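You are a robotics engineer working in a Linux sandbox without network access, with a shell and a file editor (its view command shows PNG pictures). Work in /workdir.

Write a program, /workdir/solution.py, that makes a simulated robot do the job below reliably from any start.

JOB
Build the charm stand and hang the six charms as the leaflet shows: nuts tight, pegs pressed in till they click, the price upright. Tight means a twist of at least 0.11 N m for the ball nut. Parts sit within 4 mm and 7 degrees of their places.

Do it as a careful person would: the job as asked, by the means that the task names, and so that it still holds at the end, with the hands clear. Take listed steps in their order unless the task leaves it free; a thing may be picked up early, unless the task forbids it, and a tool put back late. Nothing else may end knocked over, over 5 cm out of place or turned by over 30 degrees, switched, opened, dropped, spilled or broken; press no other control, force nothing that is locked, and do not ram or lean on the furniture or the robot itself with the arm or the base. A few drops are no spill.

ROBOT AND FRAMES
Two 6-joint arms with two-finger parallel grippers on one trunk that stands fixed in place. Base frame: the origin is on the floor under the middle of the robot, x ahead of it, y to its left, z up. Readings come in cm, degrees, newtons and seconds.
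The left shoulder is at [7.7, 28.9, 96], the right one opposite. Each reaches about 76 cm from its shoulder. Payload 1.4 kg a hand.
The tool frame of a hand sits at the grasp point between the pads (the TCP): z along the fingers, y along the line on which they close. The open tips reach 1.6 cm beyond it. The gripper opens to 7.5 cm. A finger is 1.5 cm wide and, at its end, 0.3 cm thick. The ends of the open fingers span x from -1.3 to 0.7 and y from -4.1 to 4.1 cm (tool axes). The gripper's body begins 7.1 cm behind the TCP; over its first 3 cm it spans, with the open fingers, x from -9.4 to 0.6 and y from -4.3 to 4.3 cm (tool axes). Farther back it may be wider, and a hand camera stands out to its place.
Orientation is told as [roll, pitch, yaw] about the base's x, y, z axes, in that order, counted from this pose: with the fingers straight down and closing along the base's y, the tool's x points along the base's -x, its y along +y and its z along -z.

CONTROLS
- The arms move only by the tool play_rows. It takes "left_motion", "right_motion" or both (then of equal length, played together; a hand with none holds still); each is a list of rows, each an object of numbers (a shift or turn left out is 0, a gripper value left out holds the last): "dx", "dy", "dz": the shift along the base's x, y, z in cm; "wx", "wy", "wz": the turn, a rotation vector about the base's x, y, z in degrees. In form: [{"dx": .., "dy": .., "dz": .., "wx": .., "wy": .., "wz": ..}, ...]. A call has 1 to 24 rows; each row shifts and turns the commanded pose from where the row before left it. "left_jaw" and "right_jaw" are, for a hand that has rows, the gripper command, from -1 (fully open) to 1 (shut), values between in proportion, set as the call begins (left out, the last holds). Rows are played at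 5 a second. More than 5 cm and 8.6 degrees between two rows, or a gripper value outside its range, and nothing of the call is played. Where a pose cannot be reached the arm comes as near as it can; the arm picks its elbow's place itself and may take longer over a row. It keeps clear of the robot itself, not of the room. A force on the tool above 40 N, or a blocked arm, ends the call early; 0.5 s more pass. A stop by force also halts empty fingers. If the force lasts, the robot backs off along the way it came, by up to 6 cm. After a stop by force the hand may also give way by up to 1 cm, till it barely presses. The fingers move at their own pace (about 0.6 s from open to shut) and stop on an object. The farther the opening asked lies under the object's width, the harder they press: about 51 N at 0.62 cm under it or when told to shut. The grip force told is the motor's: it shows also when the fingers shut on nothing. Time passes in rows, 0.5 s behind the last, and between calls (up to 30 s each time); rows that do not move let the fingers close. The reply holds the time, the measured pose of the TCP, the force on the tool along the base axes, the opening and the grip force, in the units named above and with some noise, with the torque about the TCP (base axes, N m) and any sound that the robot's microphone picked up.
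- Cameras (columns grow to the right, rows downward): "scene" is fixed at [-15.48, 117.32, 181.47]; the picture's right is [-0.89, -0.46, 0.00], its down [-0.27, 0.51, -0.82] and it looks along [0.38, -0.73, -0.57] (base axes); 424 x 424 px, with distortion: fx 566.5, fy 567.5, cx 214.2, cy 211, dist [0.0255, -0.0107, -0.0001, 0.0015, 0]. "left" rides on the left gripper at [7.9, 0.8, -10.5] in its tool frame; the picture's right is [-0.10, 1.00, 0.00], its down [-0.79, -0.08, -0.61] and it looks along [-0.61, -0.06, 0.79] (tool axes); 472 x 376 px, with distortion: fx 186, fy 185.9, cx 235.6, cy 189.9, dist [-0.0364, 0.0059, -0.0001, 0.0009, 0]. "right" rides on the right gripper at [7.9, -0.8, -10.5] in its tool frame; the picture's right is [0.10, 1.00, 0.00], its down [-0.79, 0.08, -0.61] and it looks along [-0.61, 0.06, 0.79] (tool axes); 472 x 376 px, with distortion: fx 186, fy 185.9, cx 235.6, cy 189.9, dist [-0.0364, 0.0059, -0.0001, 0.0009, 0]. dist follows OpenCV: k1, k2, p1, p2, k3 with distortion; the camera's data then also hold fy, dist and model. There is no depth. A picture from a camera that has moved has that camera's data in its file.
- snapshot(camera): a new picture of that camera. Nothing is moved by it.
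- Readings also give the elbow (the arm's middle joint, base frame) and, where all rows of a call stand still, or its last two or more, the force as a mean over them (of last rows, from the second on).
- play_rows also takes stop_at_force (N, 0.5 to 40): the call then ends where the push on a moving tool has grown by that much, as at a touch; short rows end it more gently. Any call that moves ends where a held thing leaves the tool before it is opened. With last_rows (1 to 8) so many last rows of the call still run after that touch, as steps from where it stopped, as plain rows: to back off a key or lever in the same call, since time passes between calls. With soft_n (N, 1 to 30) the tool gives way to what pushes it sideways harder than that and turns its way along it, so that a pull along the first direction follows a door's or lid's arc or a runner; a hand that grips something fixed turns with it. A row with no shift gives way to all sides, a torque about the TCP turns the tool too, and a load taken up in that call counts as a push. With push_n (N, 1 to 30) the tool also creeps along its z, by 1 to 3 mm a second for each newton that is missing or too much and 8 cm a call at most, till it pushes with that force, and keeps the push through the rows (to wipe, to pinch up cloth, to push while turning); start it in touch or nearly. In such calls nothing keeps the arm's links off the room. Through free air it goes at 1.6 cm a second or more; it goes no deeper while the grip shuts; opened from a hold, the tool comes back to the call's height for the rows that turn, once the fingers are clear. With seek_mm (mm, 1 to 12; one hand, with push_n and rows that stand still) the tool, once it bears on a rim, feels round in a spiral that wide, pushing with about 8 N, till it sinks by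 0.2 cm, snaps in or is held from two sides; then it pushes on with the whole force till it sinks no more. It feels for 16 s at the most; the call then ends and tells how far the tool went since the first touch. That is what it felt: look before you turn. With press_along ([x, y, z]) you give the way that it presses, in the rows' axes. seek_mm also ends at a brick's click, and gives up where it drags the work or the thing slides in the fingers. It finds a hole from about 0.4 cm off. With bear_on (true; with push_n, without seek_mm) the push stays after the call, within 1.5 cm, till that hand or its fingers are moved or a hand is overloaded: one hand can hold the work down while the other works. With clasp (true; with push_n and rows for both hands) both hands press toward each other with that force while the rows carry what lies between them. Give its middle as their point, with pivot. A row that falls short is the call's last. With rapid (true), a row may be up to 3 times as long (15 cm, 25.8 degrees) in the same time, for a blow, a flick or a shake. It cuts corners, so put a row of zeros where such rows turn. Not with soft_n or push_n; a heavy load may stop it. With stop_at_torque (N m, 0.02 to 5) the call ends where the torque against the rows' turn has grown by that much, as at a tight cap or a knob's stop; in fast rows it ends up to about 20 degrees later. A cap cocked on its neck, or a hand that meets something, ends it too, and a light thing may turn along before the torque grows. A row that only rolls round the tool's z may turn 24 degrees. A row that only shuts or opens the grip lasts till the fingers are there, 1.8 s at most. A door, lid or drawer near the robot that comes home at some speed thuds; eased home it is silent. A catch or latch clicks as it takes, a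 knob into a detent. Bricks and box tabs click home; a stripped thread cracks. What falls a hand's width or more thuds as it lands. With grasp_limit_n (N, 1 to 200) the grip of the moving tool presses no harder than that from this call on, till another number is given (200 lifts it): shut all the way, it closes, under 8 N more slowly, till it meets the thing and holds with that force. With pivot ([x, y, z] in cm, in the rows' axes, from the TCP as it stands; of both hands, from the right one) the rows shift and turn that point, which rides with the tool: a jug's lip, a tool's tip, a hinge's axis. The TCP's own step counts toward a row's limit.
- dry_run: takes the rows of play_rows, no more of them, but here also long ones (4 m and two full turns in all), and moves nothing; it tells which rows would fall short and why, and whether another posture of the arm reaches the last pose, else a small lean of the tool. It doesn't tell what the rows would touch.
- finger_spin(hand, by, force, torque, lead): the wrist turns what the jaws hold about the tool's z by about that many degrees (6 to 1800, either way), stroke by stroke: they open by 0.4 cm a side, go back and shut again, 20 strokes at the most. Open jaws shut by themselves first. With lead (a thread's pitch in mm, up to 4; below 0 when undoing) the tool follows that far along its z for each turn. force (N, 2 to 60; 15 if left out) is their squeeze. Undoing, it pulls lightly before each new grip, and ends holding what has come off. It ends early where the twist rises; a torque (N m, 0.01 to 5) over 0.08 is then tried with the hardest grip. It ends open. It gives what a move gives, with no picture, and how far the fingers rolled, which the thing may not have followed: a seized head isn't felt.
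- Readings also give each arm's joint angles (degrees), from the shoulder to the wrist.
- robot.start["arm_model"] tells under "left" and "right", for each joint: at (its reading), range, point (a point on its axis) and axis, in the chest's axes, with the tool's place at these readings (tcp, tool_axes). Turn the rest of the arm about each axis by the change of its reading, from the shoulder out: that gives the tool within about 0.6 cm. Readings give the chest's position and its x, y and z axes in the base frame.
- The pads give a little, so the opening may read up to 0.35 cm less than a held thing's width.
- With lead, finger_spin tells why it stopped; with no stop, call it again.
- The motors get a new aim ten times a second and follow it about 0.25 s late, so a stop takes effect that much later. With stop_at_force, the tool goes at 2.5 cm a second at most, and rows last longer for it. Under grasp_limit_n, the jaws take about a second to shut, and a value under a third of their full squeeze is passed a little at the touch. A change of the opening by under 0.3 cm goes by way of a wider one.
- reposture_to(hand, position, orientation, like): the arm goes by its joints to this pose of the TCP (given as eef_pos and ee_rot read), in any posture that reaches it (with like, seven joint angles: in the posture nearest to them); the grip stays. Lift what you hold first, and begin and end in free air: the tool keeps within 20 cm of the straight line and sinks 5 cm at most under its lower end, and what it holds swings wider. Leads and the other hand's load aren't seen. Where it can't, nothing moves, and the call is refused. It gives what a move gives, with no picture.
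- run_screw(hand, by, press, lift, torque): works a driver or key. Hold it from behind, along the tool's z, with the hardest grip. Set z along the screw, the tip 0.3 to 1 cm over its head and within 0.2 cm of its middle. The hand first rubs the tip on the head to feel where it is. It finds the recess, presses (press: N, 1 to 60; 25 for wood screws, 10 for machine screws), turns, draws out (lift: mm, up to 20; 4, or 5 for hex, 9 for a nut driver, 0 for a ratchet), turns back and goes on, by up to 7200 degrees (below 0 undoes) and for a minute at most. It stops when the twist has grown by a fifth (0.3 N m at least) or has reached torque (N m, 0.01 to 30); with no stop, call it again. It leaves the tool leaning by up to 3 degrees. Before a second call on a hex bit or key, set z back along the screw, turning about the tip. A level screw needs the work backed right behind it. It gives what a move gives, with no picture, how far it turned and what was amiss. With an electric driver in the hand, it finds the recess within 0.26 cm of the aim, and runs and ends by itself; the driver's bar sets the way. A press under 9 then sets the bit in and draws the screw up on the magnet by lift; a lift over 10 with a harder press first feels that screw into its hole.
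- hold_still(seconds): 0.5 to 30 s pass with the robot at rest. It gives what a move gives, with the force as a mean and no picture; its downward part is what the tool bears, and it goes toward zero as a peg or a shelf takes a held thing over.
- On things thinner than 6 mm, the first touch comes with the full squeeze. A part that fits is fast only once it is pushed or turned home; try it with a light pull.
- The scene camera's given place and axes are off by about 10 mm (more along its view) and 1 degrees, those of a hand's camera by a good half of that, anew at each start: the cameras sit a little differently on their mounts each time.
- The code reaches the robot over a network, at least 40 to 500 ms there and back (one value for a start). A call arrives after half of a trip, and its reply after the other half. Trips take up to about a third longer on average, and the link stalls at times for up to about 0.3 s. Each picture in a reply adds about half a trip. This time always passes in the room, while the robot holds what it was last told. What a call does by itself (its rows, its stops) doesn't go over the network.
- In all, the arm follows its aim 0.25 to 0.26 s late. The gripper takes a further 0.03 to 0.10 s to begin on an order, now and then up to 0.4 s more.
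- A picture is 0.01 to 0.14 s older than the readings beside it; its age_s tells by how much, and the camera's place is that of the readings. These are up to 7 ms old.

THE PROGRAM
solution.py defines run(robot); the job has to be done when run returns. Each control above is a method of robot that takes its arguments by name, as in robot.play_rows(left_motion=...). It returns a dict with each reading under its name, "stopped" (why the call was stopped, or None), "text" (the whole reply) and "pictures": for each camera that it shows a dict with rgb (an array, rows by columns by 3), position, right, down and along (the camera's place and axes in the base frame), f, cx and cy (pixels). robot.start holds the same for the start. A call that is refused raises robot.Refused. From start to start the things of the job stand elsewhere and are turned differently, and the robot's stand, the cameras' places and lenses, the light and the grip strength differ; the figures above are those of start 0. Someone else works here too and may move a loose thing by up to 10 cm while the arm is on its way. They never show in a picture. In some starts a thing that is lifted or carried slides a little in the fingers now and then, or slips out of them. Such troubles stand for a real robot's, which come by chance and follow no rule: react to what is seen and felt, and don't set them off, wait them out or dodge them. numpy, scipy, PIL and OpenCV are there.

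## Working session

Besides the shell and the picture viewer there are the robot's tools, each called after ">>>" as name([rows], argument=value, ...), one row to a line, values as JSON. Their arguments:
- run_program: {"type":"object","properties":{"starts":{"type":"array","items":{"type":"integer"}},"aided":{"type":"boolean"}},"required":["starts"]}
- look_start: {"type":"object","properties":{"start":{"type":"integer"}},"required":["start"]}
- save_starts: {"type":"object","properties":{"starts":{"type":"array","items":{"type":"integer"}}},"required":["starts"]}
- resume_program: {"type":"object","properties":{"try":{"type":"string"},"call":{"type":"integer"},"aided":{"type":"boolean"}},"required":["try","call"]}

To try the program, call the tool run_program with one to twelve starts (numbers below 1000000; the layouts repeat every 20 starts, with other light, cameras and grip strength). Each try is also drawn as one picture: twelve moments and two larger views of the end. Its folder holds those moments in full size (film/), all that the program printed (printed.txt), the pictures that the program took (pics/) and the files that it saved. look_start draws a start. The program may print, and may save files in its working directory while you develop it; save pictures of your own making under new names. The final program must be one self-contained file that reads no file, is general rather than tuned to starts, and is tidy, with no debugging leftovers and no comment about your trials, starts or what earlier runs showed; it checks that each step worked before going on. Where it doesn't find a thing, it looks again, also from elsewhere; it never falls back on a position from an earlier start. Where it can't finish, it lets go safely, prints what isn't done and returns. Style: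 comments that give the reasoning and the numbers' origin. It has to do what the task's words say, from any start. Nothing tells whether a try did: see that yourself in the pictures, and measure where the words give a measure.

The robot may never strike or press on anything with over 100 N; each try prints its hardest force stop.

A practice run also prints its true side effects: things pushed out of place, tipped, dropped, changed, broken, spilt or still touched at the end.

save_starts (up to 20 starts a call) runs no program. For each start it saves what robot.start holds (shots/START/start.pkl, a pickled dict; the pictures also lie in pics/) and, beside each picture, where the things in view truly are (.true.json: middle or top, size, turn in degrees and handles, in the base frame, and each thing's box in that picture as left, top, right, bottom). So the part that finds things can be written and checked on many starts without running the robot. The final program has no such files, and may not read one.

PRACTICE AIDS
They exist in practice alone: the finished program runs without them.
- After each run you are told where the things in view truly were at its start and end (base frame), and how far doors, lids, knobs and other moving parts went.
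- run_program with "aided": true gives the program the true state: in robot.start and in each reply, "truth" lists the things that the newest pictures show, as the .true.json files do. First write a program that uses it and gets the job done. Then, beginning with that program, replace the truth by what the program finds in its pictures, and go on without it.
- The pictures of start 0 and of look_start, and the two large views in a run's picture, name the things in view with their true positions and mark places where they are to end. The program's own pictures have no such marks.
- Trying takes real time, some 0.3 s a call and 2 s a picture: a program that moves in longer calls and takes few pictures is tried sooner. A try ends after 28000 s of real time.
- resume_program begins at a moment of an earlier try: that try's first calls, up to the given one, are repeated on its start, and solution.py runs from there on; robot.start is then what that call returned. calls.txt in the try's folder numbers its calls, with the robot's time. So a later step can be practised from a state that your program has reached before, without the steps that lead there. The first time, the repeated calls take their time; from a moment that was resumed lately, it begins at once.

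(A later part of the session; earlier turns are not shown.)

```bash
cd /workdir && cat src/40_vision.py
```

```text
# ---------------------------------------------------------------- pictures


def sample(image, uv):
    count = uv.size // 2
    grid = np.zeros((count // 512 + 1, 512, 2), np.float32)  # remap takes no long rows
    grid.reshape(-1, 2)[:count] = uv.reshape(-1, 2)
    values = cv2.remap(image, grid, None, cv2.INTER_LINEAR, borderMode=cv2.BORDER_REPLICATE)
    return values.reshape(-1, *image.shape[2:])[:count].reshape(uv.shape[:-1] + image.shape[2:])


def likeness(tint, colour):
    """From 0 to 1: how well tints (two log ratios and lightness) fit rows of the palette."""
    u, v, along, across, darkest, lightest = np.moveaxis(colour, -1, 0)
    size = np.hypot(u, v)
    a = ((tint[..., 0] * u + tint[..., 1] * v) / size - size) / along
    b = (tint[..., 0] * v - tint[..., 1] * u) / (size * across)
    c = np.maximum(np.maximum(darkest - tint[..., 2], tint[..., 2] - lightest), 0) / 0.12
    a *= a
    return np.exp(-0.5 * (a * a + b * b + c * c))


class Picture:
    """A hand camera's picture with its lens."""

    def __init__(self, data, hand):
        self.hand = hand
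        self.rgb = np.asarray(data["rgb"], np.float32) / 255
        self.size = np.array(self.rgb.shape[1::-1])
        self.f = np.array([data["f"], data.get("fy", data["f"])])
        self.centre = np.array([data["cx"], data["cy"]])
        self.dist = np.array(data.get("dist", np.zeros(5)), float)
        log = np.log(cv2.GaussianBlur(self.rgb, (0, 0), 0.8) + 0.02)
        self.tint = np.dstack([log[..., 0] - log[..., 1], log[..., 1] - log[..., 2], log[..., 1]])
        self.maps = {}

    def project(self, Q):
        depth = np.maximum(Q[..., 2], 0.1)
        x, y = Q[..., 0] / depth, Q[..., 1] / depth
        r = np.minimum(x * x + y * y, 4)
        k1, k2, p1, p2 = self.dist[:4]
        k = 1 + r * (k1 + k2 * r)
        uv = np.stack([x * k + 2 * p1 * x * y + p2 * (r + 2 * x * x), y * k + p1 * (r + 2 * y * y) + 2 * p2 * x * y], -1)
        return uv * self.f + self.centre

    def within(self, Q, uv, margin=4):
        return (Q[..., 2] > 2) & (uv > margin).all(-1) & (uv < self.size - 1 - margin).all(-1)

    def map(self, material):
        if material not in self.maps:
            self.maps[material] = likeness(self.tint, PALETTE[material]).astype(np.float32)
        return self.maps[material]

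    def lookup(self, Q, material):
        """The likeness to a material at points in the camera's frame; 0 outside the picture."""
        uv = self.project(Q)
        return sample(self.map(material), uv) * self.within(Q, uv, 0)

    def rate(self, probes, poses):
        """For each pose in the camera's frame: the material inside an outline, less that outside it."""
        points = np.einsum("kij,nj->kni", poses[:, :3, :3], probes[:, :6].reshape(-1, 3)) + poses[:, None, :3, 3]
        points = points.reshape(len(poses), -1, 2, 3).astype(np.float32)
        total = np.zeros(len(poses))
        for material in np.unique(probes[:, 6]).astype(int):
            found = self.lookup(points[:, probes[:, 6] == material], material)
            total += (found[..., 0] * (1 - found[..., 1])).sum(1)
        return total / len(probes)

    def steps(self, marks, uv, normal, reach):
        """Looks across each edge, reach pixels either way, for the step of colour that it should make.

        Returns each pixel's exact offset and score, and whether the edge can be seen where it should be."""
        t = np.arange(-reach - 2, reach + 3.0)
        path = uv[:, None] + t[:, None] * normal[:, None]
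        side = 0.8 * normal[:, None, ::-1] * [1, -1]
        rgb = (sample(self.rgb, path) + sample(self.rgb, path + side) + sample(self.rgb, path - side)) / 3
        tint = sample(self.tint, path)
        material, kind = marks[:, 10].astype(int), marks[:, 11, None]
        like = likeness(tint, PALETTE[material][:, None])
        inside, outside = like[:, :-4], like[:, 4:]
        step = rgb[:, 2:] - rgb[:, :-2]
        size = np.linalg.norm(step, axis=2)
        before, at, after = size[:, :-2], size[:, 1:-1], size[:, 2:]
        peak = (at > before) & (at >= after)
        offset = t[2:-2] + np.where(peak, (before - after) / np.minimum(2 * (before - 2 * at + after), -1e-6), 0)
        pale = (material >= M["white"])[:, None]  # as pale as the room, so anything may lie beyond
        fitting = np.select([kind == HOLE, kind == CREASE, pale],
                            [(0.2 + 0.8 * outside) * (step[:, 1:-1].sum(2) > 0), 0.5 * inside * outside, 0.1 + 0.9 * inside],
                            (0.05 + 0.95 * inside) * (1 - 0.9 * outside))
        middle = [reach, reach + 4]
        dark = likeness(tint[:, middle], PALETTE[M["black"]]).min(1) > 0.5
        blends = pale[:, 0] & (like[:, middle].min(1) > 0.4) & (at[:, reach] < 0.03)
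        return offset, peak * fitting * at ** 2 / (at ** 2 + 0.05 ** 2), ~dark & ~blends

    def match(self, marks, uv, normal, spread):
        """Each edge's likeliest offset within about spread pixels, its weight, and whether it can be seen."""
        offset, score, visible = self.steps(marks, uv, normal, int(2.5 * spread.max()) + 1)
        score = score * np.exp(-0.5 * (offset / spread[:, None]) ** 2)
        best = np.arange(len(score)), score.argmax(1)
        return offset[best], score[best] ** 2 / (score.sum(1) + 0.05), visible


# ---------------------------------------------------------------- the estimate
# The readings are off by degrees, but mostly through a constant offset in each joint and in
# each arm's foot. One Kalman filter holds those, the cameras' seats and the pose of each thing, and is
# corrected by the things' edges in every picture. So a held part and its hole are always
# placed by the same measure.

SLACK = np.array([0.08, 0.08, 0.08, 0.16, 0.16, 0.16])  # what constant offsets leave unexplained at the tool
ON_TABLE = np.array([1.0, 1.0, 0, 0, 0, 2.5])            # the ways in which a thing slides, per cm
IN_FINGERS = np.array([0.15, 0.02, 0.15, 0.4, 2.0, 0.4])  # and how a part settles in a grip, in the tool's axes
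# Pegs slide in the grooves of their rack, and the rail sways on the loose posts.
SHIFTY = {("peg", "peg rack"): [0.6, 0, 0, 0, 0, 0], ("rail", "plinth"): [0.4, 0.25, 0.1, 0.1, 1.5, 0.8]}
# The spreads and the foot's mean pose come from a calibration of the arms by their cameras.
JOINT_OFFSETS = np.array([0.5, 0.6, 0.7, 3.0, 1.4, 3.0])
FOOT, FOOT_SPREAD = np.array([-0.35, 0, -0.05, 0, -0.85, 0]), np.array([0.3, 0.3, 0.3, 0.2, 0.5, 0])


def twist(d):
    return pose(d[:3], rot(d[3:]))


def twists(d):
    poses = np.tile(np.eye(4), (len(d), 1, 1))
    poses[:, :3, :3] = Rotation.from_rotvec(d[:, 3:], degrees=True).as_matrix()
    poses[:, :3, 3] = d[:, :3]
    return poses


def carry(T):
    """Turns a small shift and turn of a frame into those of the frame in which T is its pose."""
    R, (x, y, z) = T[:3, :3], np.radians(T[:3, 3])
    A = np.zeros((6, 6))
    A[:3, :3] = A[3:, 3:] = R
    A[:3, 3:] = np.array([[0, -z, y], [z, 0, -x], [-y, x, 0]]) @ R
    return A


class Frame:
    """A thing, hand or camera, with its pose in its parent's frame."""

    def __init__(self, name, shape=None, parent=None, local=None):
        self.name, self.shape, self.parent = name, shape, parent
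        self.local = np.eye(4) if local is None else local
        self.rows = None       # its six places in the filter
        # For edges across x and across y: how many of their points the last picture could show,
        # and how many of those were where they should be.
        self.tally = np.zeros((2, 2), int)

    @property
    def seen(self):
        return self.tally[0].sum()

    @property
    def agreement(self):
        return self.tally[1].sum() / max(self.seen, 1)

    @property
    def pose(self):
        return self.local if self.parent is None else self.parent.pose @ self.local

    def under(self, other):
        return self is other or (self.parent is not None and self.parent.under(other))

    def response(self, n):
        """How it moves, in its own axes, with each of the filter's n numbers."""
        J = np.zeros((6, n)) if self.parent is None else carry(inv(self.local)) @ self.parent.response(n)
        if self.rows is not None:
            J[:, self.rows] += np.eye(6)
        return J

    def nudge(self, d):
        self.local = self.local @ twist(d)


def sag(q):
    """How far the arm's weight bends each joint beyond its reading, by the same calibration."""
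    _, shoulder, elbow, wrist, side, _ = np.radians(q).T
    fore, lean = np.sin(shoulder + elbow - math.radians(BEND)), math.pi - shoulder - elbow - wrist
    return np.stack([0 * fore, 0.26 * np.sin(shoulder) + 0.68 * fore, -0.46 * fore, 0.59 * np.sin(lean),
                     0.47 * np.cos(lean) * np.cos(side), 0 * fore]).T


class Joints(Frame):
    """The end of an arm on its foot: its joint readings plus their offsets."""

    def __init__(self, hand, foot):
        super().__init__(hand + " joints", None, foot)
        self.hand, self.q, self.offset = hand, np.zeros(6), np.zeros(6)

    def angles(self, q):
        return q + self.offset + sag(q + self.offset)

    def links(self, q):
        """Like chain, but where the arm truly is at the readings q."""
        T, points, axes = chain(self.hand, self.angles(q))
        F = self.parent.local @ pose(-arm_base(self.hand))
        return F @ T, apply(F, points), axes @ F[:3, :3].T

    def readings(self, T):
        q = posture(self.hand, pose(arm_base(self.hand)) @ inv(self.parent.local) @ T)
        return q - sag(q) - self.offset

    def read(self, q):
        self.q = q
        self.local = shifted(chain(self.hand, self.angles(q))[0], -arm_base(self.hand))

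    def response(self, n):
        J = carry(inv(self.local)) @ self.parent.response(n)
        J[:, self.rows] = np.kron(np.eye(2), self.local[:3, :3].T) @ jacobian(self.hand, self.angles(self.q))
        return J

    def nudge(self, d):
        self.offset = self.offset + d
        self.read(self.q)


class Scene:
    """All that is known about where things are."""

    def __init__(self, mounts):
        self.shapes = kit_shapes()
        self.frames, self.things, self.lost = [], {}, {}
        self.cov = np.zeros((0, 0))
        self.white = {}
        self.random = np.random.default_rng(0)
        self.joints, self.tools, self.eyes, self.fingers = {}, {}, {}, {}
        palm = palm_shape()
        for hand in HANDS:
            foot = self.track(Frame(hand + " foot", None, None, pose(arm_base(hand)) @ twist(FOOT)), FOOT_SPREAD)
            self.joints[hand] = self.track(Joints(hand, foot), JOINT_OFFSETS)
            # The foot's x makes up for the offsets in a middle pose, so that only the tool's direction is far off there.
            A = np.eye(len(self.cov))
            A[foot.rows.start, self.joints[hand].rows] = -jacobian(hand, posture(hand, tool((30, 20 * SIDE[hand], 95))))[0]
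            self.cov = A @ self.cov @ A.T
            self.tools[hand] = self.track(Frame(hand, palm, self.joints[hand]), SLACK)
            self.eyes[hand] = self.track(Frame(hand + " camera", None, self.tools[hand], mounts[hand]),
                                         [0.5, 0.5, 0.8, 0.6, 0.6, 0.6])
            self.fingers[hand] = [Frame(hand + " finger", finger_shape(s), self.tools[hand]) for s in (1, -1)]

    def __getitem__(self, name):
        return self.things[name]

    def track(self, frame, spread):
        frame.rows = slice(len(self.cov), len(self.cov) + 6)
        self.cov = np.pad(self.cov, (0, 6))
        self.frames.append(frame)
        self.doubt(frame, spread)
        return frame

    def doubt(self, frame, spread):
        self.cov[frame.rows, frame.rows] += np.diag(np.square(spread))

    def put(self, name, parent, local, spread):
        """Enters a thing, or gives it a new parent and pose."""
        if name not in self.things:
            shape = self.shapes.get(name) or self.shapes[kind_of(name)]
            self.things[name] = self.lost.pop(name, None) or self.track(Frame(name, shape), np.zeros(6))
        thing = self.things[name]
        thing.parent, thing.local = parent, local.copy()
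        self.cov[thing.rows] = self.cov[:, thing.rows] = 0
        self.doubt(thing, spread)
        return thing

    def forget(self, name):
        for thing in self.family(self[name]):
            self.lost[thing.name] = self.things.pop(thing.name)

    def state(self):
        return self.cov.copy(), [dict(vars(frame)) for frame in self.frames]

    def restore(self, state):
        self.cov = state[0].copy()
        for frame, fields in zip(self.frames, state[1]):
            vars(frame).update(fields)

    def fade(self, frame, home, keep):
        """Keeps only that share of how a frame differs from its home pose."""
        frame.local = between(home, frame.local, keep)
        self.cov[frame.rows] *= keep
        self.cov[:, frame.rows] *= keep

    def read(self, hand, q, width):
        """Takes new readings. The unexplained part of the error fades as the arm moves on."""
        joints, tool_frame = self.joints[hand], self.tools[hand]
        moved = norm(q - joints.q)
        keep = math.exp(-moved / 60 - 0.05 * min(moved, 1))
        joints.read(q)
        self.fade(tool_frame, np.eye(4), keep)
        self.doubt(tool_frame, SLACK * math.sqrt(1 - keep ** 2))
        self.doubt(joints, np.full(6, 0.002 * math.sqrt(moved)))
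        for s, finger in zip((1, -1), self.fingers[hand]):
            finger.local = pose(s * width / 2 * Y)

    def relative(self, frame, other):
        """How frame moves against other, in other's axes, with each of the filter's numbers."""
        n = len(self.cov)
        return carry(inv(other.pose) @ frame.pose) @ frame.response(n) - other.response(n)

    def uncertainty(self, frame, other, point=(0, 0, 0)):
        """Standard deviations, along frame's axes, of its point against other."""
        J = carry(pose(-np.asarray(point, float))) @ self.relative(other, frame)
        return np.sqrt(np.diag(J @ self.cov @ J.T))

    def bodies(self):
        return [*self.things.values(), *self.tools.values(), *self.fingers["left"], *self.fingers["right"]]

    def balance(self, pic):
        """Takes out the camera's colour cast, which the table in its first picture gives."""
        if pic.hand not in self.white:
            grid = np.stack(np.meshgrid(np.arange(30.0, 70), np.arange(-35.0, 35), [TABLE]), -1).reshape(-1, 3)
            Q = apply(inv(self.eyes[pic.hand].pose), grid)
            uv = pic.project(Q)
            tints = sample(pic.tint, uv[pic.within(Q, uv)][None])[0]
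            self.white[pic.hand] = np.median(tints[tints[:, 2] > np.percentile(tints[:, 2], 55)], axis=0)
        pic.tint -= self.white[pic.hand]

    def marks(self, pic, things):
        """Points about 3 pixels apart on the visible edges: rows as from Shape.edges, and whose they are."""
        camera = self.eyes[pic.hand].pose
        to_camera = inv(camera)
        rows, points = [np.zeros((0, 13))], [np.zeros((0, 3))]
        for i, thing in enumerate(things):
            T = to_camera @ thing.pose
            E = thing.shape.edges(inv(T)[:3, 3])
            Q = apply(T, E[:, :3])
            uv = pic.project(Q)
            length = np.linalg.norm(pic.project(Q + 0.01 * E[:, 3:6] @ T[:3, :3].T) - uv, axis=1) * 100 * E[:, 9]
            keep = pic.within(Q, uv) & (np.diff(np.floor(np.cumsum(np.minimum(length, 3)) / 3), prepend=0) > 0)
            keep &= Q[:, 2] > 6  # nearer than that, a millimetre is more than the search reaches
            if kind_of(thing.name) == "peg":
                # The sheen along its top would be taken for the room behind it.
                keep &= (E[:, 6:9] @ thing.pose[2, :3] < 0.6) | (np.abs(E[:, 6]) > 0.3)
            rows.append(np.column_stack([E[keep], np.full(keep.sum(), i)]))
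            points.append(Q[keep])
        rows, points = np.vstack(rows), np.vstack(points)
        rays, free = unit(points), np.ones(len(rows), bool)
        for body in self.bodies():
            T = to_camera @ body.pose
            back = inv(T)
            own = np.array([thing is body for thing in things])[rows[:, 12].astype(int)]
            gripper = body.name not in self.things
            for planes, middle, radius, opaque in body.shape.solids:
                middle = apply(T, middle)
                near = free & (np.linalg.norm(np.cross(rays, middle), axis=1) < radius + 0.3) & ~(own & gripper)
                if opaque and near.any():
                    # The gripper is taken a little larger, so that its edges aren't mistaken for a part's.
                    free[near] = ~blocked(back[:3, 3], apply(back, points[near]), planes, 0.15 if gripper else -0.02)
        return rows[free]

    def linearise(self, pic, things, marks):
        """Where the marks fall in the picture, their normals, their depth and their response.

        That is given both to a move in the camera's axes and to each of the filter's numbers."""
        eye = self.eyes[pic.hand]
        to_camera = inv(eye.pose)
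        owner = marks[:, 12].astype(int)
        T = np.array([to_camera @ thing.pose for thing in things])[owner]
        Q, tangent, out = np.einsum("nij,nkj->kni", T[:, :3, :3], marks[:, :9].reshape(-1, 3, 3))
        Q = Q + T[:, :3, 3]
        uv = pic.project(Q)
        lens = np.stack([(pic.project(Q + 0.01 * axis) - uv) * 100 for axis in np.eye(3)], -1)
        normal = unit(np.einsum("nij,nj->ni", lens, tangent)[:, ::-1] * [1, -1])
        G = np.einsum("ni,nij->nj", normal, lens)
        sign = np.where((G * out).sum(1) < 0, -1, 1)[:, None]
        G = sign * np.hstack([G, np.radians(np.cross(Q, G))])
        J = np.zeros((len(marks), len(self.cov)))
        for i in np.unique(owner):
            J[owner == i] = G[owner == i] @ self.relative(things[i], eye)
        return uv, normal * sign, Q[:, 2], G, J

    def correct(self, J, offset, weight, moved):
        """One step of the iterated filter; moved is how far the earlier steps went."""
        used = np.nonzero(J.any(0))[0]
        J, cov = J[:, used], self.cov[:, used]
        information = J.T @ (J * weight[:, None])
        gain = np.linalg.solve(np.eye(len(used)) + cov[used] @ information, cov.T).T
        total = gain @ (J.T @ (weight * offset) + information @ moved[used])
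        for frame in self.frames:
            frame.nudge((total - moved)[frame.rows])
        gained = gain @ information @ cov.T
        return total, (gained + gained.T) / 2

    def anneal(self, score, G, cov):
        """The offsets, by a move with that covariance, which put most marks on steps; and their log odds."""
        count, reach = len(G), score.shape[1] // 2
        A = G @ np.linalg.cholesky(cov + 1e-9 * np.eye(6))
        moves = self.random.normal(size=(700, 6)) * np.linspace(0, 1.6, 700)[:, None]
        for blur in (4.0, 2.6, 1.7, 1.1, 1.0):
            table = np.minimum(cv2.filter2D(score, -1, np.exp(-0.5 * (np.arange(-9.0, 10) / blur) ** 2)[None]), 1)
            columns = np.clip(np.rint(moves @ A.T).astype(int) + reach, 0, 2 * reach)
            odds = table[np.arange(count), columns].sum(1) * 0.6 / (1 + count / 120) - 0.5 * (moves ** 2).sum(1)
            best = moves[np.argsort(-odds)[:15]]
            # Steps that move the marks by about the blur, and so go far along what few marks fix.
            stride = np.linalg.cholesky(np.linalg.inv(np.eye(6) + A.T @ A * 6 / (count * blur ** 2)))
            moves = np.vstack([best, np.repeat(best, 20, 0) + self.random.normal(size=(300, 6)) @ stride.T])
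        return A @ best[0], odds.max()

    def surprise(self, thing):
        """The covariance of what may happen to a thing unannounced: a push, or a slide in the fingers."""
        if thing.parent in self.tools.values():
            A = carry(inv(thing.local)) * IN_FINGERS * 5
        elif thing.parent is None:
            A = np.diag(ON_TABLE * 0.7)
        else:
            A = np.diag(SHIFTY.get((kind_of(thing.name), thing.parent.name), np.zeros(6)))
        return A @ A.T

    def catch(self, pic, things, marks):
        """Brings the estimate near enough for a narrow search, the best seen things first.

        Each move is tried on a whole thing's edges, so that no edge is taken for its neighbour."""
        eye, owner = self.eyes[pic.hand], marks[:, 12].astype(int)
        families = [np.array([other.under(thing) for other in things])[owner] for thing in things]
        moved, told = np.zeros(len(self.cov)), np.zeros_like(self.cov)
        for thing, family in sorted(zip(things, families), key=lambda pair: -pair[1].sum()):
            own = marks[family][::max(1, math.ceil(family.sum() / 160))]
            if len(own) < 8 or thing.rows is None:
                continue
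            uv, normal, _, G, J = self.linearise(pic, things, own)
            R, extra = self.relative(thing, eye), self.surprise(thing)
            covs = [R @ self.cov @ R.T, R @ self.cov @ R.T + R[:, thing.rows] @ extra @ R[:, thing.rows].T]
            reach = 2.2 * math.sqrt(((G @ covs[1]) * G).sum(1).max())
            if reach < 3:
                continue
            score = pic.steps(own, uv, normal, int(min(reach + 4, 45)))[1]
            offset, odds = self.anneal(score, G, covs[0])
            if extra.any():
                other, other_odds = self.anneal(score, G, covs[1])
                if other_odds > odds + 4:
                    log("   surprise", thing.name, odds, other_odds, np.abs(other).max())  #D
                    self.cov[thing.rows, thing.rows] += extra
                    offset = other
            hits = pic.match(own, uv + offset[:, None] * normal, normal, np.full(len(own), 1.5))[1]
            step, gained = self.correct(J, offset, hits * (hits.mean() > 0.15) * 8 / (8 + len(own)), 0 * moved)
            moved, told = moved + step, told + gained
            self.cov -= gained
        self.cov += told
        return moved

    def fit(self, pic, things):
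        """Draws the estimate onto the picture, first by a wide search and then by a narrow one."""
        for thing in things:
            thing.tally = np.zeros((2, 2), int)
        moved = self.catch(pic, things, self.marks(pic, things)) if things else None
        marks = self.marks(pic, things) if things else []
        if len(marks) < 8:
            return
        owner = marks[:, 12].astype(int)
        # The errors along one thing's edges go together, so many points count for less each.
        crowd = 1 + np.bincount(owner)[owner] / 30
        for spread in (2.2, 1.6, 1.2, 1.0):
            uv, normal, depth, G, J = self.linearise(pic, things, marks)
            offset, weight, visible = pic.match(marks, uv, normal, np.hypot(spread, 0.04 * pic.f[0] / depth))
            variance = (0.3 ** 2 + (0.02 * pic.f[0] / depth) ** 2 + 0.1 * (spread - 1) ** 2) * crowd
            moved, gained = self.correct(J, offset, weight / variance, moved)
        self.cov -= gained
        telling = visible & (marks[:, 11] == OUTLINE)
        for i, thing in enumerate(things):
            own = telling & (owner == i)
            axes = (inv(self.eyes[pic.hand].pose) @ self.root(thing).pose)[:3, :2]
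            across = np.abs(G[own, :3] @ axes).argmax(1)
            thing.tally = np.array([np.bincount(k, minlength=2) for k in (across, across[weight[own] > 0.2])])

    def probes(self, pic, things, frame, margin, most=70, eye=None):
        """Pairs of points just inside and outside the coloured outlines, in frame's axes.

        With eye, a point in those axes, they are all taken, not only those that pic should show."""
        if eye is None:
            marks = self.marks(pic, things)
        rows = []
        for i, thing in enumerate(things):
            T = inv(frame.pose) @ thing.pose
            E = marks[marks[:, 12] == i] if eye is None else thing.shape.edges(apply(inv(T), eye))
            E = E[(E[:, 11] == OUTLINE) & (E[:, 10] < M["white"])]
            P, out = apply(T, E[:, :3]), E[:, 6:9] @ T[:3, :3].T
            rows.append(np.column_stack([P - min(margin, 0.45) * out, P + margin * out, E[:, 10], E[:, 9]]))
        rows = np.vstack(rows)
        if len(rows) > most:
            share = np.cumsum(np.ones(len(rows)) if eye is None else rows[:, 7])
            rows = rows[np.searchsorted(share, (np.arange(most) + 0.5) * share[-1] / most)]
        return rows

    def climb(self, pic, probes, start, spread, rounds=4, tries=200):
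        """A random search for the best pose near start, in ever smaller steps."""
        for i in range(rounds):
            steps = self.random.normal(size=(tries, 6)) * spread * 0.55 ** i
            steps[0] = 0
            poses = start @ twists(steps)
            rating = pic.rate(probes, poses)
            start = poses[rating.argmax()]
        return start, rating.max()

    def aim(self, pic, things):
        """Turns a camera whose direction is still vague until the known things fall into place."""
        eye = self.eyes[pic.hand]
        probes = self.probes(pic, things, eye, 0.8, 120)
        if len(probes) > 20:
            turn = self.climb(pic, probes, np.eye(4), [0, 0, 0, 4, 4, 3], 4, 700)[0]
            marks = self.marks(pic, things)
            uv, normal, _, _, J = self.linearise(pic, things, marks)
            points = np.array([apply(turn @ inv(eye.pose) @ things[int(m[12])].pose, m[:3]) for m in marks])
            offset = ((pic.project(points) - uv) * normal).sum(1)
            self.cov -= self.correct(J, offset, np.full(len(marks), 0.3 / len(marks)), np.zeros(len(self.cov)))[1]

    def seat(self, pic):
        """Finds how the camera sits on its hand from where the open fingers show."""
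        eye, fingers = self.eyes[pic.hand], self.fingers[pic.hand]
        probes = self.probes(pic, fingers, eye, 0.25, 80)
        eye.local = eye.local @ inv(self.climb(pic, probes, np.eye(4), [0.6, 0.6, 0.9, 0, 0, 0], 5, 400)[0])
        self.fit(pic, fingers)
        return min(finger.agreement for finger in fingers) > 0.6

    def root(self, thing):
        return thing if thing.parent is None else self.root(thing.parent)

    def family(self, thing):
        return [other for other in self.things.values() if other.under(thing)]

    def search(self, pic, things, places, headings):
        """The best pose on the table for things[0] and what it carries, and its rating."""
        camera = self.eyes[pic.hand].pose
        to_camera = inv(camera)
        found = []
        for angle in headings:
            eye = rot([0, 0, -angle]) @ (camera[:3, 3] - places.mean(0))
            probes = self.probes(pic, things, things[0], 1.0, 40, eye)
            poses = np.tile(flat(0, 0, angle), (len(places), 1, 1))
            poses[:, :3, 3] = places
            rating = pic.rate(probes, to_camera @ poses)
            found += [(rating[i], poses[i]) for i in np.argsort(-rating)[:2]]
        best = None, 0.0
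        for _, T in sorted(found, key=lambda f: -f[0])[:6]:
            probes = self.probes(pic, things, things[0], 0.5, 90, apply(inv(T), camera[:3, 3]))
            T, rating = self.climb(pic, probes, to_camera @ T, [0.7, 0.7, 0, 0, 0, 3 * (len(headings) > 1)], 3, 80)
            best = max(best, (camera @ T, rating), key=lambda f: f[1])
        return best
```

```bash
cd /workdir && cat src/45_finding.py
```

```text
# ---------------------------------------------------------------- finding things

LOOSE = ("plinth", "kit rack", "peg rack", "rail", "charm rack", "nut 0", "nut 1")
IN_RACK = np.array([0.03, 0.03, 0.02, 0.4, 0.4, 0.7])


def table_grid(step, x=(14, 80), y=(-72, 48)):
    return np.stack(np.meshgrid(np.arange(*x, step), np.arange(*y, step), [TABLE]), -1).reshape(-1, 3)


class Kit(Scene):
    """The scene, with ways to find the kit in it and to keep up with it."""

    def __init__(self, mounts):
        super().__init__(mounts)
        self.slot_colours = np.zeros((6, 6))

    def clearance(self, points, but=(), things=None):
        """About how far points are from the nearest known thing."""
        least = np.full(len(points), np.inf)
        for thing in things or self.things.values():
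            if not any(thing.under(other) for other in but):
                local = apply(inv(thing.pose), points)
                for planes, *_ in thing.shape.solids:
                    least = np.minimum(least, (local @ planes[:, :3].T + planes[:, 3]).max(1))
        return least

    def colour_at(self, pic, points, material):
        return pic.lookup(apply(inv(self.eyes[pic.hand].pose), points)[None], material)[0]

    def charm_colours(self, pic, rack):
        """How much of each charm's colour shows over each slot of the rack at that pose."""
        spots = np.array([[(x - 0.2, y + dy, z) for dy in (-0.8, -0.4, 0, 0.4, 0.8) for z in (2.2, 2.6, 3.0)]
                          for x, y in CHARM_SLOTS]).reshape(-1, 3)
        return np.array([self.colour_at(pic, apply(rack, spots), M[name]).reshape(6, -1).mean(1) for name in CHARMS])

    def sort_charms(self, pic):
        rack = self["charm rack"]
        self.slot_colours += self.charm_colours(pic, rack.pose)
        for name, slot in zip(CHARMS, linear_sum_assignment(-self.slot_colours)[1]):
            place = pose([*CHARM_SLOTS[slot], RING_HEIGHT[name]])
            if name not in self.things or gap(self[name].local, place)[0] > 2:
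                self.put(name, rack, place, IN_RACK * [4, 3, 2, 3, 5, 3])

    def darkness(self, pic, thing, T):
        """How much darker the thing's openings are than the wood round them, were it at T."""
        S = thing.shape.sharp[thing.shape.sharp[:, 14] > 0]
        Q = apply(inv(self.eyes[pic.hand].pose) @ T, np.stack([S[:, :3] - 0.3 * S[:, 9:12], S[:, :3] + 0.5 * S[:, 9:12]]))
        uv = pic.project(Q)
        light = sample(pic.tint, uv)[..., 2]
        return float((np.clip(light[1] - light[0], -0.4, 0.4) * pic.within(Q, uv).all(0) * S[:, 12]).sum())

    def discover(self, pic, name):
        """Looks all over the table for a thing that isn't known yet."""
        nut = name.startswith("nut")
        thing = Frame(name, self.shapes["nut" if nut else name])
        held = [Frame(part, self.shapes[kind_of(part)], thing, pose(p)) for part, p in RACKS.get(name, {}).items()]
        places = table_grid(0.6 if nut else 1.0)
        material = int(thing.shape.sharp[0, 13])
        coloured = np.max([self.colour_at(pic, places + [dx, 0, 1.5], material) for dx in (0, 3 * (name in RACKS))], 0)
        places = places[coloured > 0.25]
        places = places[self.clearance(places + Z) > 1.0]
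        if not len(places):
            return False
        # The kit faces the robot, more or less; only the plinth is alike enough to lie either way round.
        T, rating = self.search(pic, [thing] + held, places, [0] if nut else np.arange(-75, 76, 6))
        log("   search", name, round(rating, 2), T is not None and T[:2, 3])  #D
        if rating < (0.6 if nut else 0.4):
            return False
        if name == "kit rack":
            board = apply(T, [(7.5, y, z) for y in np.arange(-5, 6) for z in (3.2, 6.2)])
            if self.colour_at(pic, board, M["teal"]).mean() < 0.4:
                return False
        if name == "rail":
            # The table's edge has the same colour, but no table in front of it.
            side = np.sign(apply(inv(T), self.eyes[pic.hand].pose[:3, 3])[0])
            if self.colour_at(pic, apply(T, [(2.2 * side, y, 0) for y in range(-14, 15)]), M["white"]).mean() < 0.4:
                return False
        if name == "charm rack" and (self.charm_colours(pic, T).max(1) > 0.1).sum() < 3:
            return False
        thing = self.put(name, None, flat(*T[:2, 3], heading(T)), ON_TABLE * [3, 3, 0, 0, 0, 0 if nut else 2])
        for part in held:
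            self.put(part.name, thing, part.local, IN_RACK * ([6, 1, 1, 0, 1, 1] if name == "peg rack" else 1))
        return True
```

```bash
cd /workdir && cat src/50_arms.py src/55_routes.py
```

```text
# ---------------------------------------------------------------- moving the arms
# The joints are springs with friction. So all rows are worked out as joint angles: each
# joint is told to go past its aim by as much as it will trail, and a force is asked for by
# winding up each joint by its share.

STIFFNESS = np.array([80.0, 80, 80, 10, 10, 10])  # N m per radian, from the sag under known loads
JERK = np.array([0.07, 0.15, 0.22, 0.3, 0.25, 0.18])  # the scatter of where they stop, as they stick and slip
# A motor runs ahead of its joint by a share of its windup. The first joint, which carries no
# weight, also gives at first and stays behind within its gears' play. (By the same calibration.)
FLEX = np.array([0.04, 0.06, 0.035, 0.05, 0.06, 0.08])
GIVE, PLAY = np.array([0.2, 0, 0, 0, 0, 0]), np.array([0.09, 0, 0, 0, 0, 0])
OPEN = 7.5


class Failed(Exception):
    """A step can't go on as it was planned."""


class NoWay(Failed):
    """A move wasn't begun."""


def trailing(hand, q):
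    """How far the joints stay behind their command; friction grows with the weight that they carry."""
    elbow, wrist, cross = np.linalg.norm((chain(hand, q)[1][2:5] - arm_base(hand))[:, :2], axis=1) - 2
    return np.array([0.5, 0.38 + 0.012 * elbow + 0.021 * wrist, 1.0, 0.65 + 0.054 * abs(cross - wrist), 0.7, 0.65])


def windup(links, force, at):
    """The joint angles that make the tool press with a force (N) at a point."""
    _, points, axes = links
    return np.degrees(np.cross(axes, at - points) @ force / 100 / STIFFNESS)


def surest_step(J, error, q):
    """The joints' step that undoes the error best, given that each joint that moves at all adds its scatter."""
    best = np.inf, None
    jerk = JERK / [1, 1, max(math.sin(math.radians(q[2] - BEND)), 0.3), 1, 1, 1]  # a nearly straight elbow is erratic
    for moving in itertools.product((0, 1), repeat=6):
        A = J * moving
        step = np.linalg.solve(A.T @ A + 1e-3 * np.eye(6), -A.T @ error)
        best = min(best, (norm(error + A @ step) ** 2 + norm(A * jerk) ** 2, step), key=lambda pair: pair[0])
    return best[1]


def tool_reading(reply, hand):
    R = Rotation.from_euler("xyz", reply[hand + "_ee_rot"], degrees=True).as_matrix()
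    return pose(reply[hand + "_eef_pos"], R @ DOWN)


def camera_reading(picture):
    axes = np.column_stack([picture["right"], picture["down"], picture["along"]])
    return pose(picture["position"], Rotation.from_matrix(axes).as_matrix())


class Arms(Kit):
    """The robot, with the estimate kept up to date by every reply."""

    def __init__(self, robot):
        start = robot.start
        self.mounts = {hand: inv(tool_reading(start, hand)) @ camera_reading(start["pictures"][hand]) for hand in HANDS}
        super().__init__(self.mounts)
        self.robot = robot
        self.motors, self.q, self.width, self.command = {}, {}, {}, {}
        self.opening = dict.fromkeys(HANDS, OPEN)
        self.lag = {hand: np.zeros((2, 6)) for hand in HANDS}  # what trailing() misses, going down and going up
        self.sounds = ""
        self.pictures = {}
        self.take(start)
        for hand in HANDS:
            self.resync(hand)

    def note(self, hand, T):
        self.motors[hand] = posture(hand, T)
        wound = self.command.setdefault(hand, self.motors[hand]) - self.motors[hand]
        gears = self.motors[hand] - FLEX * np.clip(wound, -15, 15) - GIVE * np.clip(wound, -0.8, 0.8)
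        self.q[hand] = np.clip(self.q.get(hand, gears), gears - PLAY, gears + PLAY)
        self.read(hand, self.q[hand], self.width[hand])

    def take(self, reply):
        for hand in HANDS:
            self.width[hand] = reply[hand + "_gripper_width"]
            self.note(hand, tool_reading(reply, hand))
        self.sounds += "".join(line for line in reply["text"].splitlines() if line.startswith("heard"))

    def resync(self, hand):
        """Rows are steps from a command that isn't told, so this sets it to where the arm is."""
        self.command[hand] = self.motors[hand]
        T = chain(hand, self.motors[hand])[0]
        angles = Rotation.from_matrix(T[:3, :3] @ DOWN).as_euler("xyz", degrees=True)
        try:
            self.take(self.robot.reposture_to(hand=hand, position=T[:3, 3].tolist(), orientation=angles.tolist()))
        except self.robot.Refused:
            pass

    def play(self, commands, still=2, openings=None, insist=False, **options):
        """Plays a list of commanded postures for each hand, one to a row, and then rows that stand still.

        Returns whether stop_at_torque ended it."""
        rows = {hand: [] for hand in commands}
        for hand, path in commands.items():
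            for q in path:
                A, B = chain(hand, self.command[hand])[0], chain(hand, q)[0]
                step = np.concatenate([B[:3, 3] - A[:3, 3], rotvec(B[:3, :3] @ A[:3, :3].T)])
                parts = int(max(norm(step[:3]) / 4.9, norm(step[3:]) / 8.5)) + 1  # the most that a row may take
                rows[hand] += [dict(zip(("dx", "dy", "dz", "wx", "wy", "wz"), (step / parts).tolist()))] * parts
                self.command[hand] = q
        count = max(map(len, rows.values())) + still
        for hand in rows:
            rows[hand] += [{"dx": 0.0}] * (count - len(rows[hand]))
        for hand, opening in (openings or {}).items():
            self.opening[hand] = opening
            options[hand + "_jaw"] = float(np.clip(1 - 2 * opening / OPEN, -1, 1))
        for first in range(0, count, 24):
            reply = self.robot.play_rows(**{hand + "_motion": rows[hand][first:first + 24] for hand in rows}, **options)
            self.take(reply)
            stopped = reply["stopped"] or ""
            short = max(map(float, re.findall(r"short by ([0-9.]+) cm", reply["text"])), default=None)
            if stopped or short is not None:
                for hand in HANDS if stopped else rows:  # a stop resets the commands of both
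                    self.resync(hand)
                if "torque grew" in stopped:
                    return True
                # Friction at full stretch, or a push that was asked for, also counts as a block.
                harmless = not stopped or "blocked" in stopped or insist and "its limit" in stopped
                if not (harmless and (insist or count < 5) or not stopped and short < 1 and first + 24 >= count):
                    raise Failed(stopped or "the arm falls short")
        return False

    def jaws(self, hand, opening, **options):
        self.play({hand: []}, 2, {hand: min(opening, OPEN)}, **options)

    def ease(self, *hands):
        """Takes the windup out of the joints, so that nothing jumps when the fingers let go."""
        self.play({hand: [self.q[hand] + self.lag[hand].mean(0)] for hand in hands}, 0)

    def push(self, forces, postures=None, rows=4, still=2):
        """Presses with each hand's (force, point), from the postures or else from where the arms stand."""
        commands = {}
        for hand, (force, at) in forces.items():
            q = (postures or self.q)[hand]
            extra = windup(self.joints[hand].links(q), force, at)
            extra += np.clip(extra, -1, 1) * trailing(hand, q) + self.lag[hand].mean(0)
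            commands[hand] = [self.command[hand] + (q + extra - self.command[hand]) * (i + 1) / rows for i in range(rows)]
        self.play(commands, still, insist=True)

    def aim_at(self, hand, T):
        """The readings at which the tool is truly at T, or at each of many poses."""
        return self.joints[hand].readings(T @ inv(self.tools[hand].local))

    def bearing(self, hand, q):
        """The windup that carries the hand's load."""
        total = np.zeros(6)
        for thing in self.things.values():
            if thing.under(self.tools[hand]):
                links = self.joints[hand].links(q)
                middle = apply(links[0] @ inv(self.tools[hand].pose) @ thing.pose, thing.shape.solids[0][1])
                total += windup(links, WEIGHT.get(kind_of(thing.name), 0) * Z, middle)
        return total

    def lead(self, hand, way, pace):
        """Commands that take the arm through the postures of way, at up to pace cm a row."""
        way = np.array([self.q[hand], *way])
        lengths = []
        for a, b in zip(way, way[1:]):
            moves = np.array([jacobian(hand, q) @ (b - a) for q in (a, (a + b) / 2, b)])
            lengths.append(max(np.linalg.norm(moves[:, :3], axis=1).max(), np.linalg.norm(moves[:, 3:], axis=1).max() / 1.6))
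        along = np.concatenate([[0], np.cumsum(lengths)])
        # The rows grow and shrink by 1 cm at a time, or the soft wrist would swing.
        for n in itertools.count(1):
            strides = np.minimum(np.minimum(np.arange(n), np.arange(n)[::-1]) + min(pace, 1.4) / 2, pace)
            if strides.sum() >= along[-1] - 0.3:
                break
        stops = np.cumsum(strides) * along[-1] / strides.sum()
        path = np.column_stack([np.interp(stops, along, column) for column in way.T])
        commands, turn, side = [], way[0].copy(), np.zeros(6)
        for q in path:
            moving = np.abs(q - turn) > 0.12
            side[moving], turn[moving] = np.sign(q - turn)[moving], q[moving]
            lag = np.select([side < 0, side > 0], self.lag[hand], self.lag[hand].mean(0))
            commands.append(q + side * trailing(hand, q) + lag + self.bearing(hand, q))
        return commands, side

    def learn(self, hand, aim, side, rate):
        """Takes note of what the joints missed their aim by. Near full stretch that says nothing."""
        if self.q[hand][2] > JOINT_MIN[2] + 15:
            miss = np.clip(aim - self.q[hand], -0.6, 0.6) * np.array([side < 0, side > 0])
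            self.lag[hand] = np.clip(self.lag[hand] + rate * miss, -0.45, 0.45)

    def glide(self, ways, pace=3.8, free=True, still=2, **options):
        """Moves each hand along its list of postures. In free air, what it then misses by is learnt."""
        before = dict(self.q)
        leads = {hand: self.lead(hand, way, pace) for hand, way in ways.items()}
        self.play({hand: commands for hand, (commands, _) in leads.items()}, still, **options)
        for hand, (_, side) in leads.items():
            trace(self, hand, ways[hand][-1], len(leads[hand][0]))  #D
            if free and still:
                self.learn(hand, ways[hand][-1], side * (np.abs(self.q[hand] - before[hand]) > 1), 0.12)

    def inch(self, hand, step, brace=0.0):
        """Turns some joints by a little. The others rest midway in their friction, or that share of it to one side."""
        q, side = self.q[hand], np.sign(step)
        lag = np.select([side < 0, side > 0], self.lag[hand], self.lag[hand].mean(0))
        edge = q + lag + self.bearing(hand, q) + np.where(side, side, brace) * trailing(hand, q)
        self.play({hand: [edge + side * np.maximum(side * (self.command[hand] - edge), 0) + step]}, 1)
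        trace(self, hand, q + step, 0)  #D
        if not np.any(brace):
            self.learn(hand, q + step, side, 0.3)

    def straight(self, hand, poses, within=1.0):
        """Postures along the straight lines through the poses, or within that of them at the end of the arm's reach."""
        way, A, q = [], self.tools[hand].pose, self.q[hand]
        for B in poses:
            distance, angle = gap(A, B)
            n = max(1, math.ceil(distance / 2), math.ceil(angle / 6))
            for T in [between(A, B, (i + 1) / n) for i in range(n)]:
                way.append(np.clip(self.aim_at(hand, T), np.minimum(JOINT_MIN - 1, q), np.maximum(JOINT_MAX + 1, q)))
                if gap(self.joints[hand].links(way[-1])[0], T)[0] > within:
                    raise NoWay("out of reach")
            A = B
        return way

    def move(self, hand, *poses, pace=1.2, within=1.0, **options):
        self.glide({hand: self.straight(hand, poses, within)}, pace, **options)

    def withdraw(self, hand, shift, pace=1.2):
        """Shifts a hand as nearly by that much as it can."""
        self.move(hand, shifted(self.tools[hand].pose, shift), pace=pace, within=np.inf, insist=True)

    def wiggle(self, hand, by=0.8):
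        """Swings the arm slowly to either side by so many degrees, which rubs a part that bears on a rim along it."""
        slack = trailing(hand, self.q[hand])[0]
        swings = [*np.multiply((0.5, 0.75, 1, 1, -0.3, -0.55, -0.8, -1, -1), slack + by), slack, slack, 0]
        self.play({hand: [self.command[hand] + swing * np.eye(6)[0] for swing in swings]}, 1, insist=True)

    def picture(self, hand):
        """A picture from where the last reply left the hand. The place told with it has a bias of its own, so it isn't used."""
        pic = self.pictures[hand] = Picture(self.robot.snapshot(camera=hand)["pictures"][hand], hand)
        self.balance(pic)
        return pic
# ---------------------------------------------------------------- keeping clear


PARKED = {"left": ((28, 35, 104), -25, 28), "right": ((28, -35, 104), 25, 28)}  # TCP, heading and lean
WALL = -51.0  # the nearest that the wall may be


class Obstacles:
    """Bodies, as (shape, pose) pairs, that stand still while others move among them."""

    def __init__(self, bodies):
        self.points = np.vstack([apply(T, shape.skin) for shape, T in bodies])
        planes = [solid[0] @ inv(T) for shape, T in bodies for solid in shape.solids]
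        self.firsts = np.cumsum([0] + [len(p) for p in planes[:-1]])
        self.planes = np.vstack(planes)

    def room(self, bodies, enough=1.0):
        """The least distance to other bodies, up to enough."""
        corners = np.vstack([apply(T, shape.corners) for shape, T in bodies])
        outside = self.planes[:, :3] @ corners.T + self.planes[:, 3:]
        least = min(enough, np.maximum.reduceat(outside, self.firsts).min())
        if least <= 0:
            return least
        points = self.points[((self.points > corners.min(0) - least) & (self.points < corners.max(0) + least)).all(1)]
        for shape, T in bodies if len(points) else ():
            local = apply(inv(T), points)
            for planes, middle, radius, _ in shape.solids:
                near = local[np.einsum("ij,ij->i", local - middle, local - middle) < (radius + least) ** 2]
                if len(near):
                    least = min(least, (planes[:, :3] @ near.T + planes[:, 3:]).max(0).min())
        return least


def bare_box(lo, hi):
    """A solid so large that only its faces matter."""
    return Shape().solid(cuboid(lo, hi), spacing=500)


class Routes(Arms):
    """Moves that keep clear of the things, of the room and of the other arm."""

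    def __init__(self, robot):
        super().__init__(robot)
        self.forearm = Shape().solid(cuboid((-3, -3.2, -3.5), (FORE, 3.2, 5)), spacing=2.5)
        self.wrist = Shape().solid(cuboid((-3.3, -3.3, -10), (9, 3.3, 3.3)), spacing=2.0)
        self.busy = set()  # the empty hands that have to stay where they are
        self.exits = {}    # for a hand that is close in among things, the shift that gets it out
        # The platform that the arms stand on and the mast on it, as dry_run tells them.
        self.fixed = [(bare_box((-40, -50, 0), (17, 50, 88)), np.eye(4)), (bare_box((-20, -8, 0), (-3, 8, 200)), np.eye(4))]
        self.furnish(np.eye(4), WALL)

    def furnish(self, room, wall):
        """Enters the table, and the wall at its right end, in the room's frame. A fingertip may brush the table."""
        self.fixed[2:] = [(bare_box((20, -150, 0), (150, 150, TABLE - 0.15)), room),
                          (bare_box((-50, -150, 0), (150, wall, 200)), room)]

    def gripper(self, hand, T, width):
        fingers = [(finger.shape, T @ pose(s * width / 2 * Y)) for s, finger in zip((1, -1), self.fingers[hand])]
        return [(self.tools[hand].shape, T)] + fingers

    def arm(self, hand, q, width):
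        """The bodies from the forearm to the fingers at the readings q."""
        T, points, axes = self.joints[hand].links(q)
        along, up = unit(points[3] - points[2]), unit(points[3] - points[4])
        return [(self.forearm, pose(points[2], np.column_stack([along, axes[2], np.cross(along, axes[2])]))),
                (self.wrist, pose(points[3], np.column_stack([np.cross(axes[2], up), axes[2], up]))),
                *self.gripper(hand, T @ self.tools[hand].local, width)]

    def load(self, hand):
        return [thing for thing in self.things.values() if thing.under(self.tools[hand])]

    def obstacles(self, hands, but=()):
        """Everything but these hands, what they carry and the things but."""
        moving = [self.tools[hand] for hand in hands] + list(but)
        bodies = [(thing.shape, thing.pose) for thing in self.things.values() if not any(map(thing.under, moving))]
        for hand in set(HANDS) - set(hands):
            bodies += self.arm(hand, self.q[hand], self.width[hand])
        return Obstacles(self.fixed + bodies)

    def route(self, hand, goal, width):
        """A free way to a posture. The arm strays from the start, so it should get clear of things quickly."""
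        obstacles = self.obstacles([hand])
        other = Obstacles(self.arm(OTHER[hand], self.q[OTHER[hand]], self.width[OTHER[hand]]))
        load = [(thing.shape, inv(self.tools[hand].pose) @ thing.pose) for thing in self.load(hand)]

        def room(q, enough):
            """The room to the things and to the other arm."""
            bodies = self.arm(hand, q, width)
            carried = [(shape, bodies[2][1] @ T) for shape, T in load]
            return np.array([obstacles.room(bodies + carried, enough), other.room(bodies, enough + 1.5)])

        out, back = [self.q[hand]], [goal]
        for steepness, scatter, steps in ((0.25, 0, 0), (0.15, 20, 0), (0.15, 20, 4), (0.1, 30, 4), (0.05, 30, 0)):
            # Where no straight way leads out of a tight place, small steps that gain the most room do.
            for end, _ in itertools.product((out, back), range(steps)):
                near = end[-1] + self.random.normal(size=(30, 6)) * [0.7, 0.7, 1.2, 2, 2, 2.5]
                near = near[leeway(near) > min(leeway(end[-1]), 2)]
                end.append(max([end[-1], *near], key=lambda q: (room(q, 4.0) - [0, 1.5]).min()))
            way = self.shortest(hand, out[-1], back[-1], room, steepness, scatter)
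            if way:
                log("  lenient route", steepness, steps) if scatter else None  #D
                return out[1:] + way + back[-2::-1]
        raise NoWay("no free way")

    def shortest(self, hand, start, goal, room, steepness, scatter):
        """The shortest way over places above and behind the two ends and scattered round them, or None."""
        def length(a, b):
            """About how far the fastest part of the hand goes."""
            move = jacobian(hand, (a + b) / 2) @ (b - a)
            return norm(move[:3]) + 0.25 * norm(move[3:]) + 0.1 * norm(b - a) + 1e-3

        def free(a, b):
            # The arm strays by up to a cm on the way, and the robot holds back a row that comes
            # near its other arm. Next to the ends, less room than that calls for has to do.
            total, done = length(a, b), 0.0
            first, last = room(a, 2.0), room(b, 2.0)
            least = np.min([first, last, first / 2, last / 2], 0) - 0.05
            while done < total:
                needed = np.minimum(first + steepness * done, last + steepness * (total - done)) - 0.3
                spare = (room(a + (b - a) * done / total, 6.0) - np.clip(needed, least, [2.0, 3.2])).min()
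                if spare < 0:
                    return False
                done += max(spare, 1.0)
            return True

        nodes = [start, goal]
        if free(*nodes):
            return [goal]
        for q in nodes[:2] + [(nodes[0] + goal) / 2]:
            T = self.joints[hand].links(q)[0]
            home = unit((arm_base(hand) - T[:3, 3]) * [1, 1, 0])
            backs = 0 * Z, -4 * T[:3, 2], -10 * T[:3, 2], 9 * home, 18 * home
            nodes += [self.aim_at(hand, shifted(T, back + up * Z)) for back in backs for up in (0, 4, 9, 17)][1:]
            nodes += [q + step for step in self.random.normal(size=(scatter, 6)) * [8, 8, 12, 15, 12, 20] - [0, 8, 0, 0, 0, 0]]
        nodes += list(self.random.uniform([-10, -20, 70, 0, 60, -90], [40, 30, 120, 70, 120, 90], (12, 6)))
        least = np.min([[1.0, 2.0], room(nodes[0], 2.0), room(goal, 2.0)], 0)
        nodes = nodes[:2] + [q for q in nodes[2:] if leeway(q) > 0 and (room(q, 2.0) > least).all()]
        costs = np.zeros((len(nodes), len(nodes)))
        for i, j in itertools.combinations(range(len(nodes)), 2):
            costs[i, j] = costs[j, i] = length(nodes[i], nodes[j]) + 3
        checked = set()
        for _ in range(250):
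            towards = dijkstra(costs, indices=1, return_predecessors=True)[1]
            if towards[0] < 0:
                break
            way = [0]
            while way[-1] != 1:
                way.append(towards[way[-1]])
            for i, j in zip(way, way[1:]):
                if (i, j) not in checked and not free(nodes[i], nodes[j]):
                    costs[i, j] = costs[j, i] = 0
                    break
                checked.add((i, j))
            else:
                return [nodes[i] for i in way[1:]]
        return None

    def park(self, hand):
        if gap(self.tools[hand].pose, tool(*PARKED[hand]))[0] > 4:
            self.glide({hand: self.route(hand, self.aim_at(hand, tool(*PARKED[hand])), self.width[hand])})

    def travel(self, hand, T, opening=None):
        """Takes a hand to T through free air; an empty hand that is in the way makes room."""
        goal, other = self.aim_at(hand, T), OTHER[hand]
        if leeway(goal) < 0:
            raise NoWay("out of reach")
        if not self.load(other) and other not in self.busy:
            idle = Obstacles(self.arm(other, self.q[other], OPEN))
            if any(idle.room(self.arm(hand, goal + share * (self.q[hand] - goal), OPEN), 5) < 5 for share in np.arange(0, 0.9, 0.2)):
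                self.park(other)
        # The fingers open on the way only if they have room for it from the start.
        opening = opening and min(opening, OPEN)
        early = opening and (opening < self.width[hand] or self.obstacles([hand]).room(self.arm(hand, self.q[hand], opening), 2) > 1.5)
        way = self.route(hand, goal, max(self.width[hand], opening if early else 0))
        self.exits.pop(hand, None)
        self.glide({hand: way}, openings={hand: opening} if early else None)
        if gap(self.tools[hand].pose, T)[0] > 1.5:
            self.resync(hand)
            self.glide({hand: [goal]}, 1.2)
        if opening and not early:
            self.jaws(hand, opening)
```

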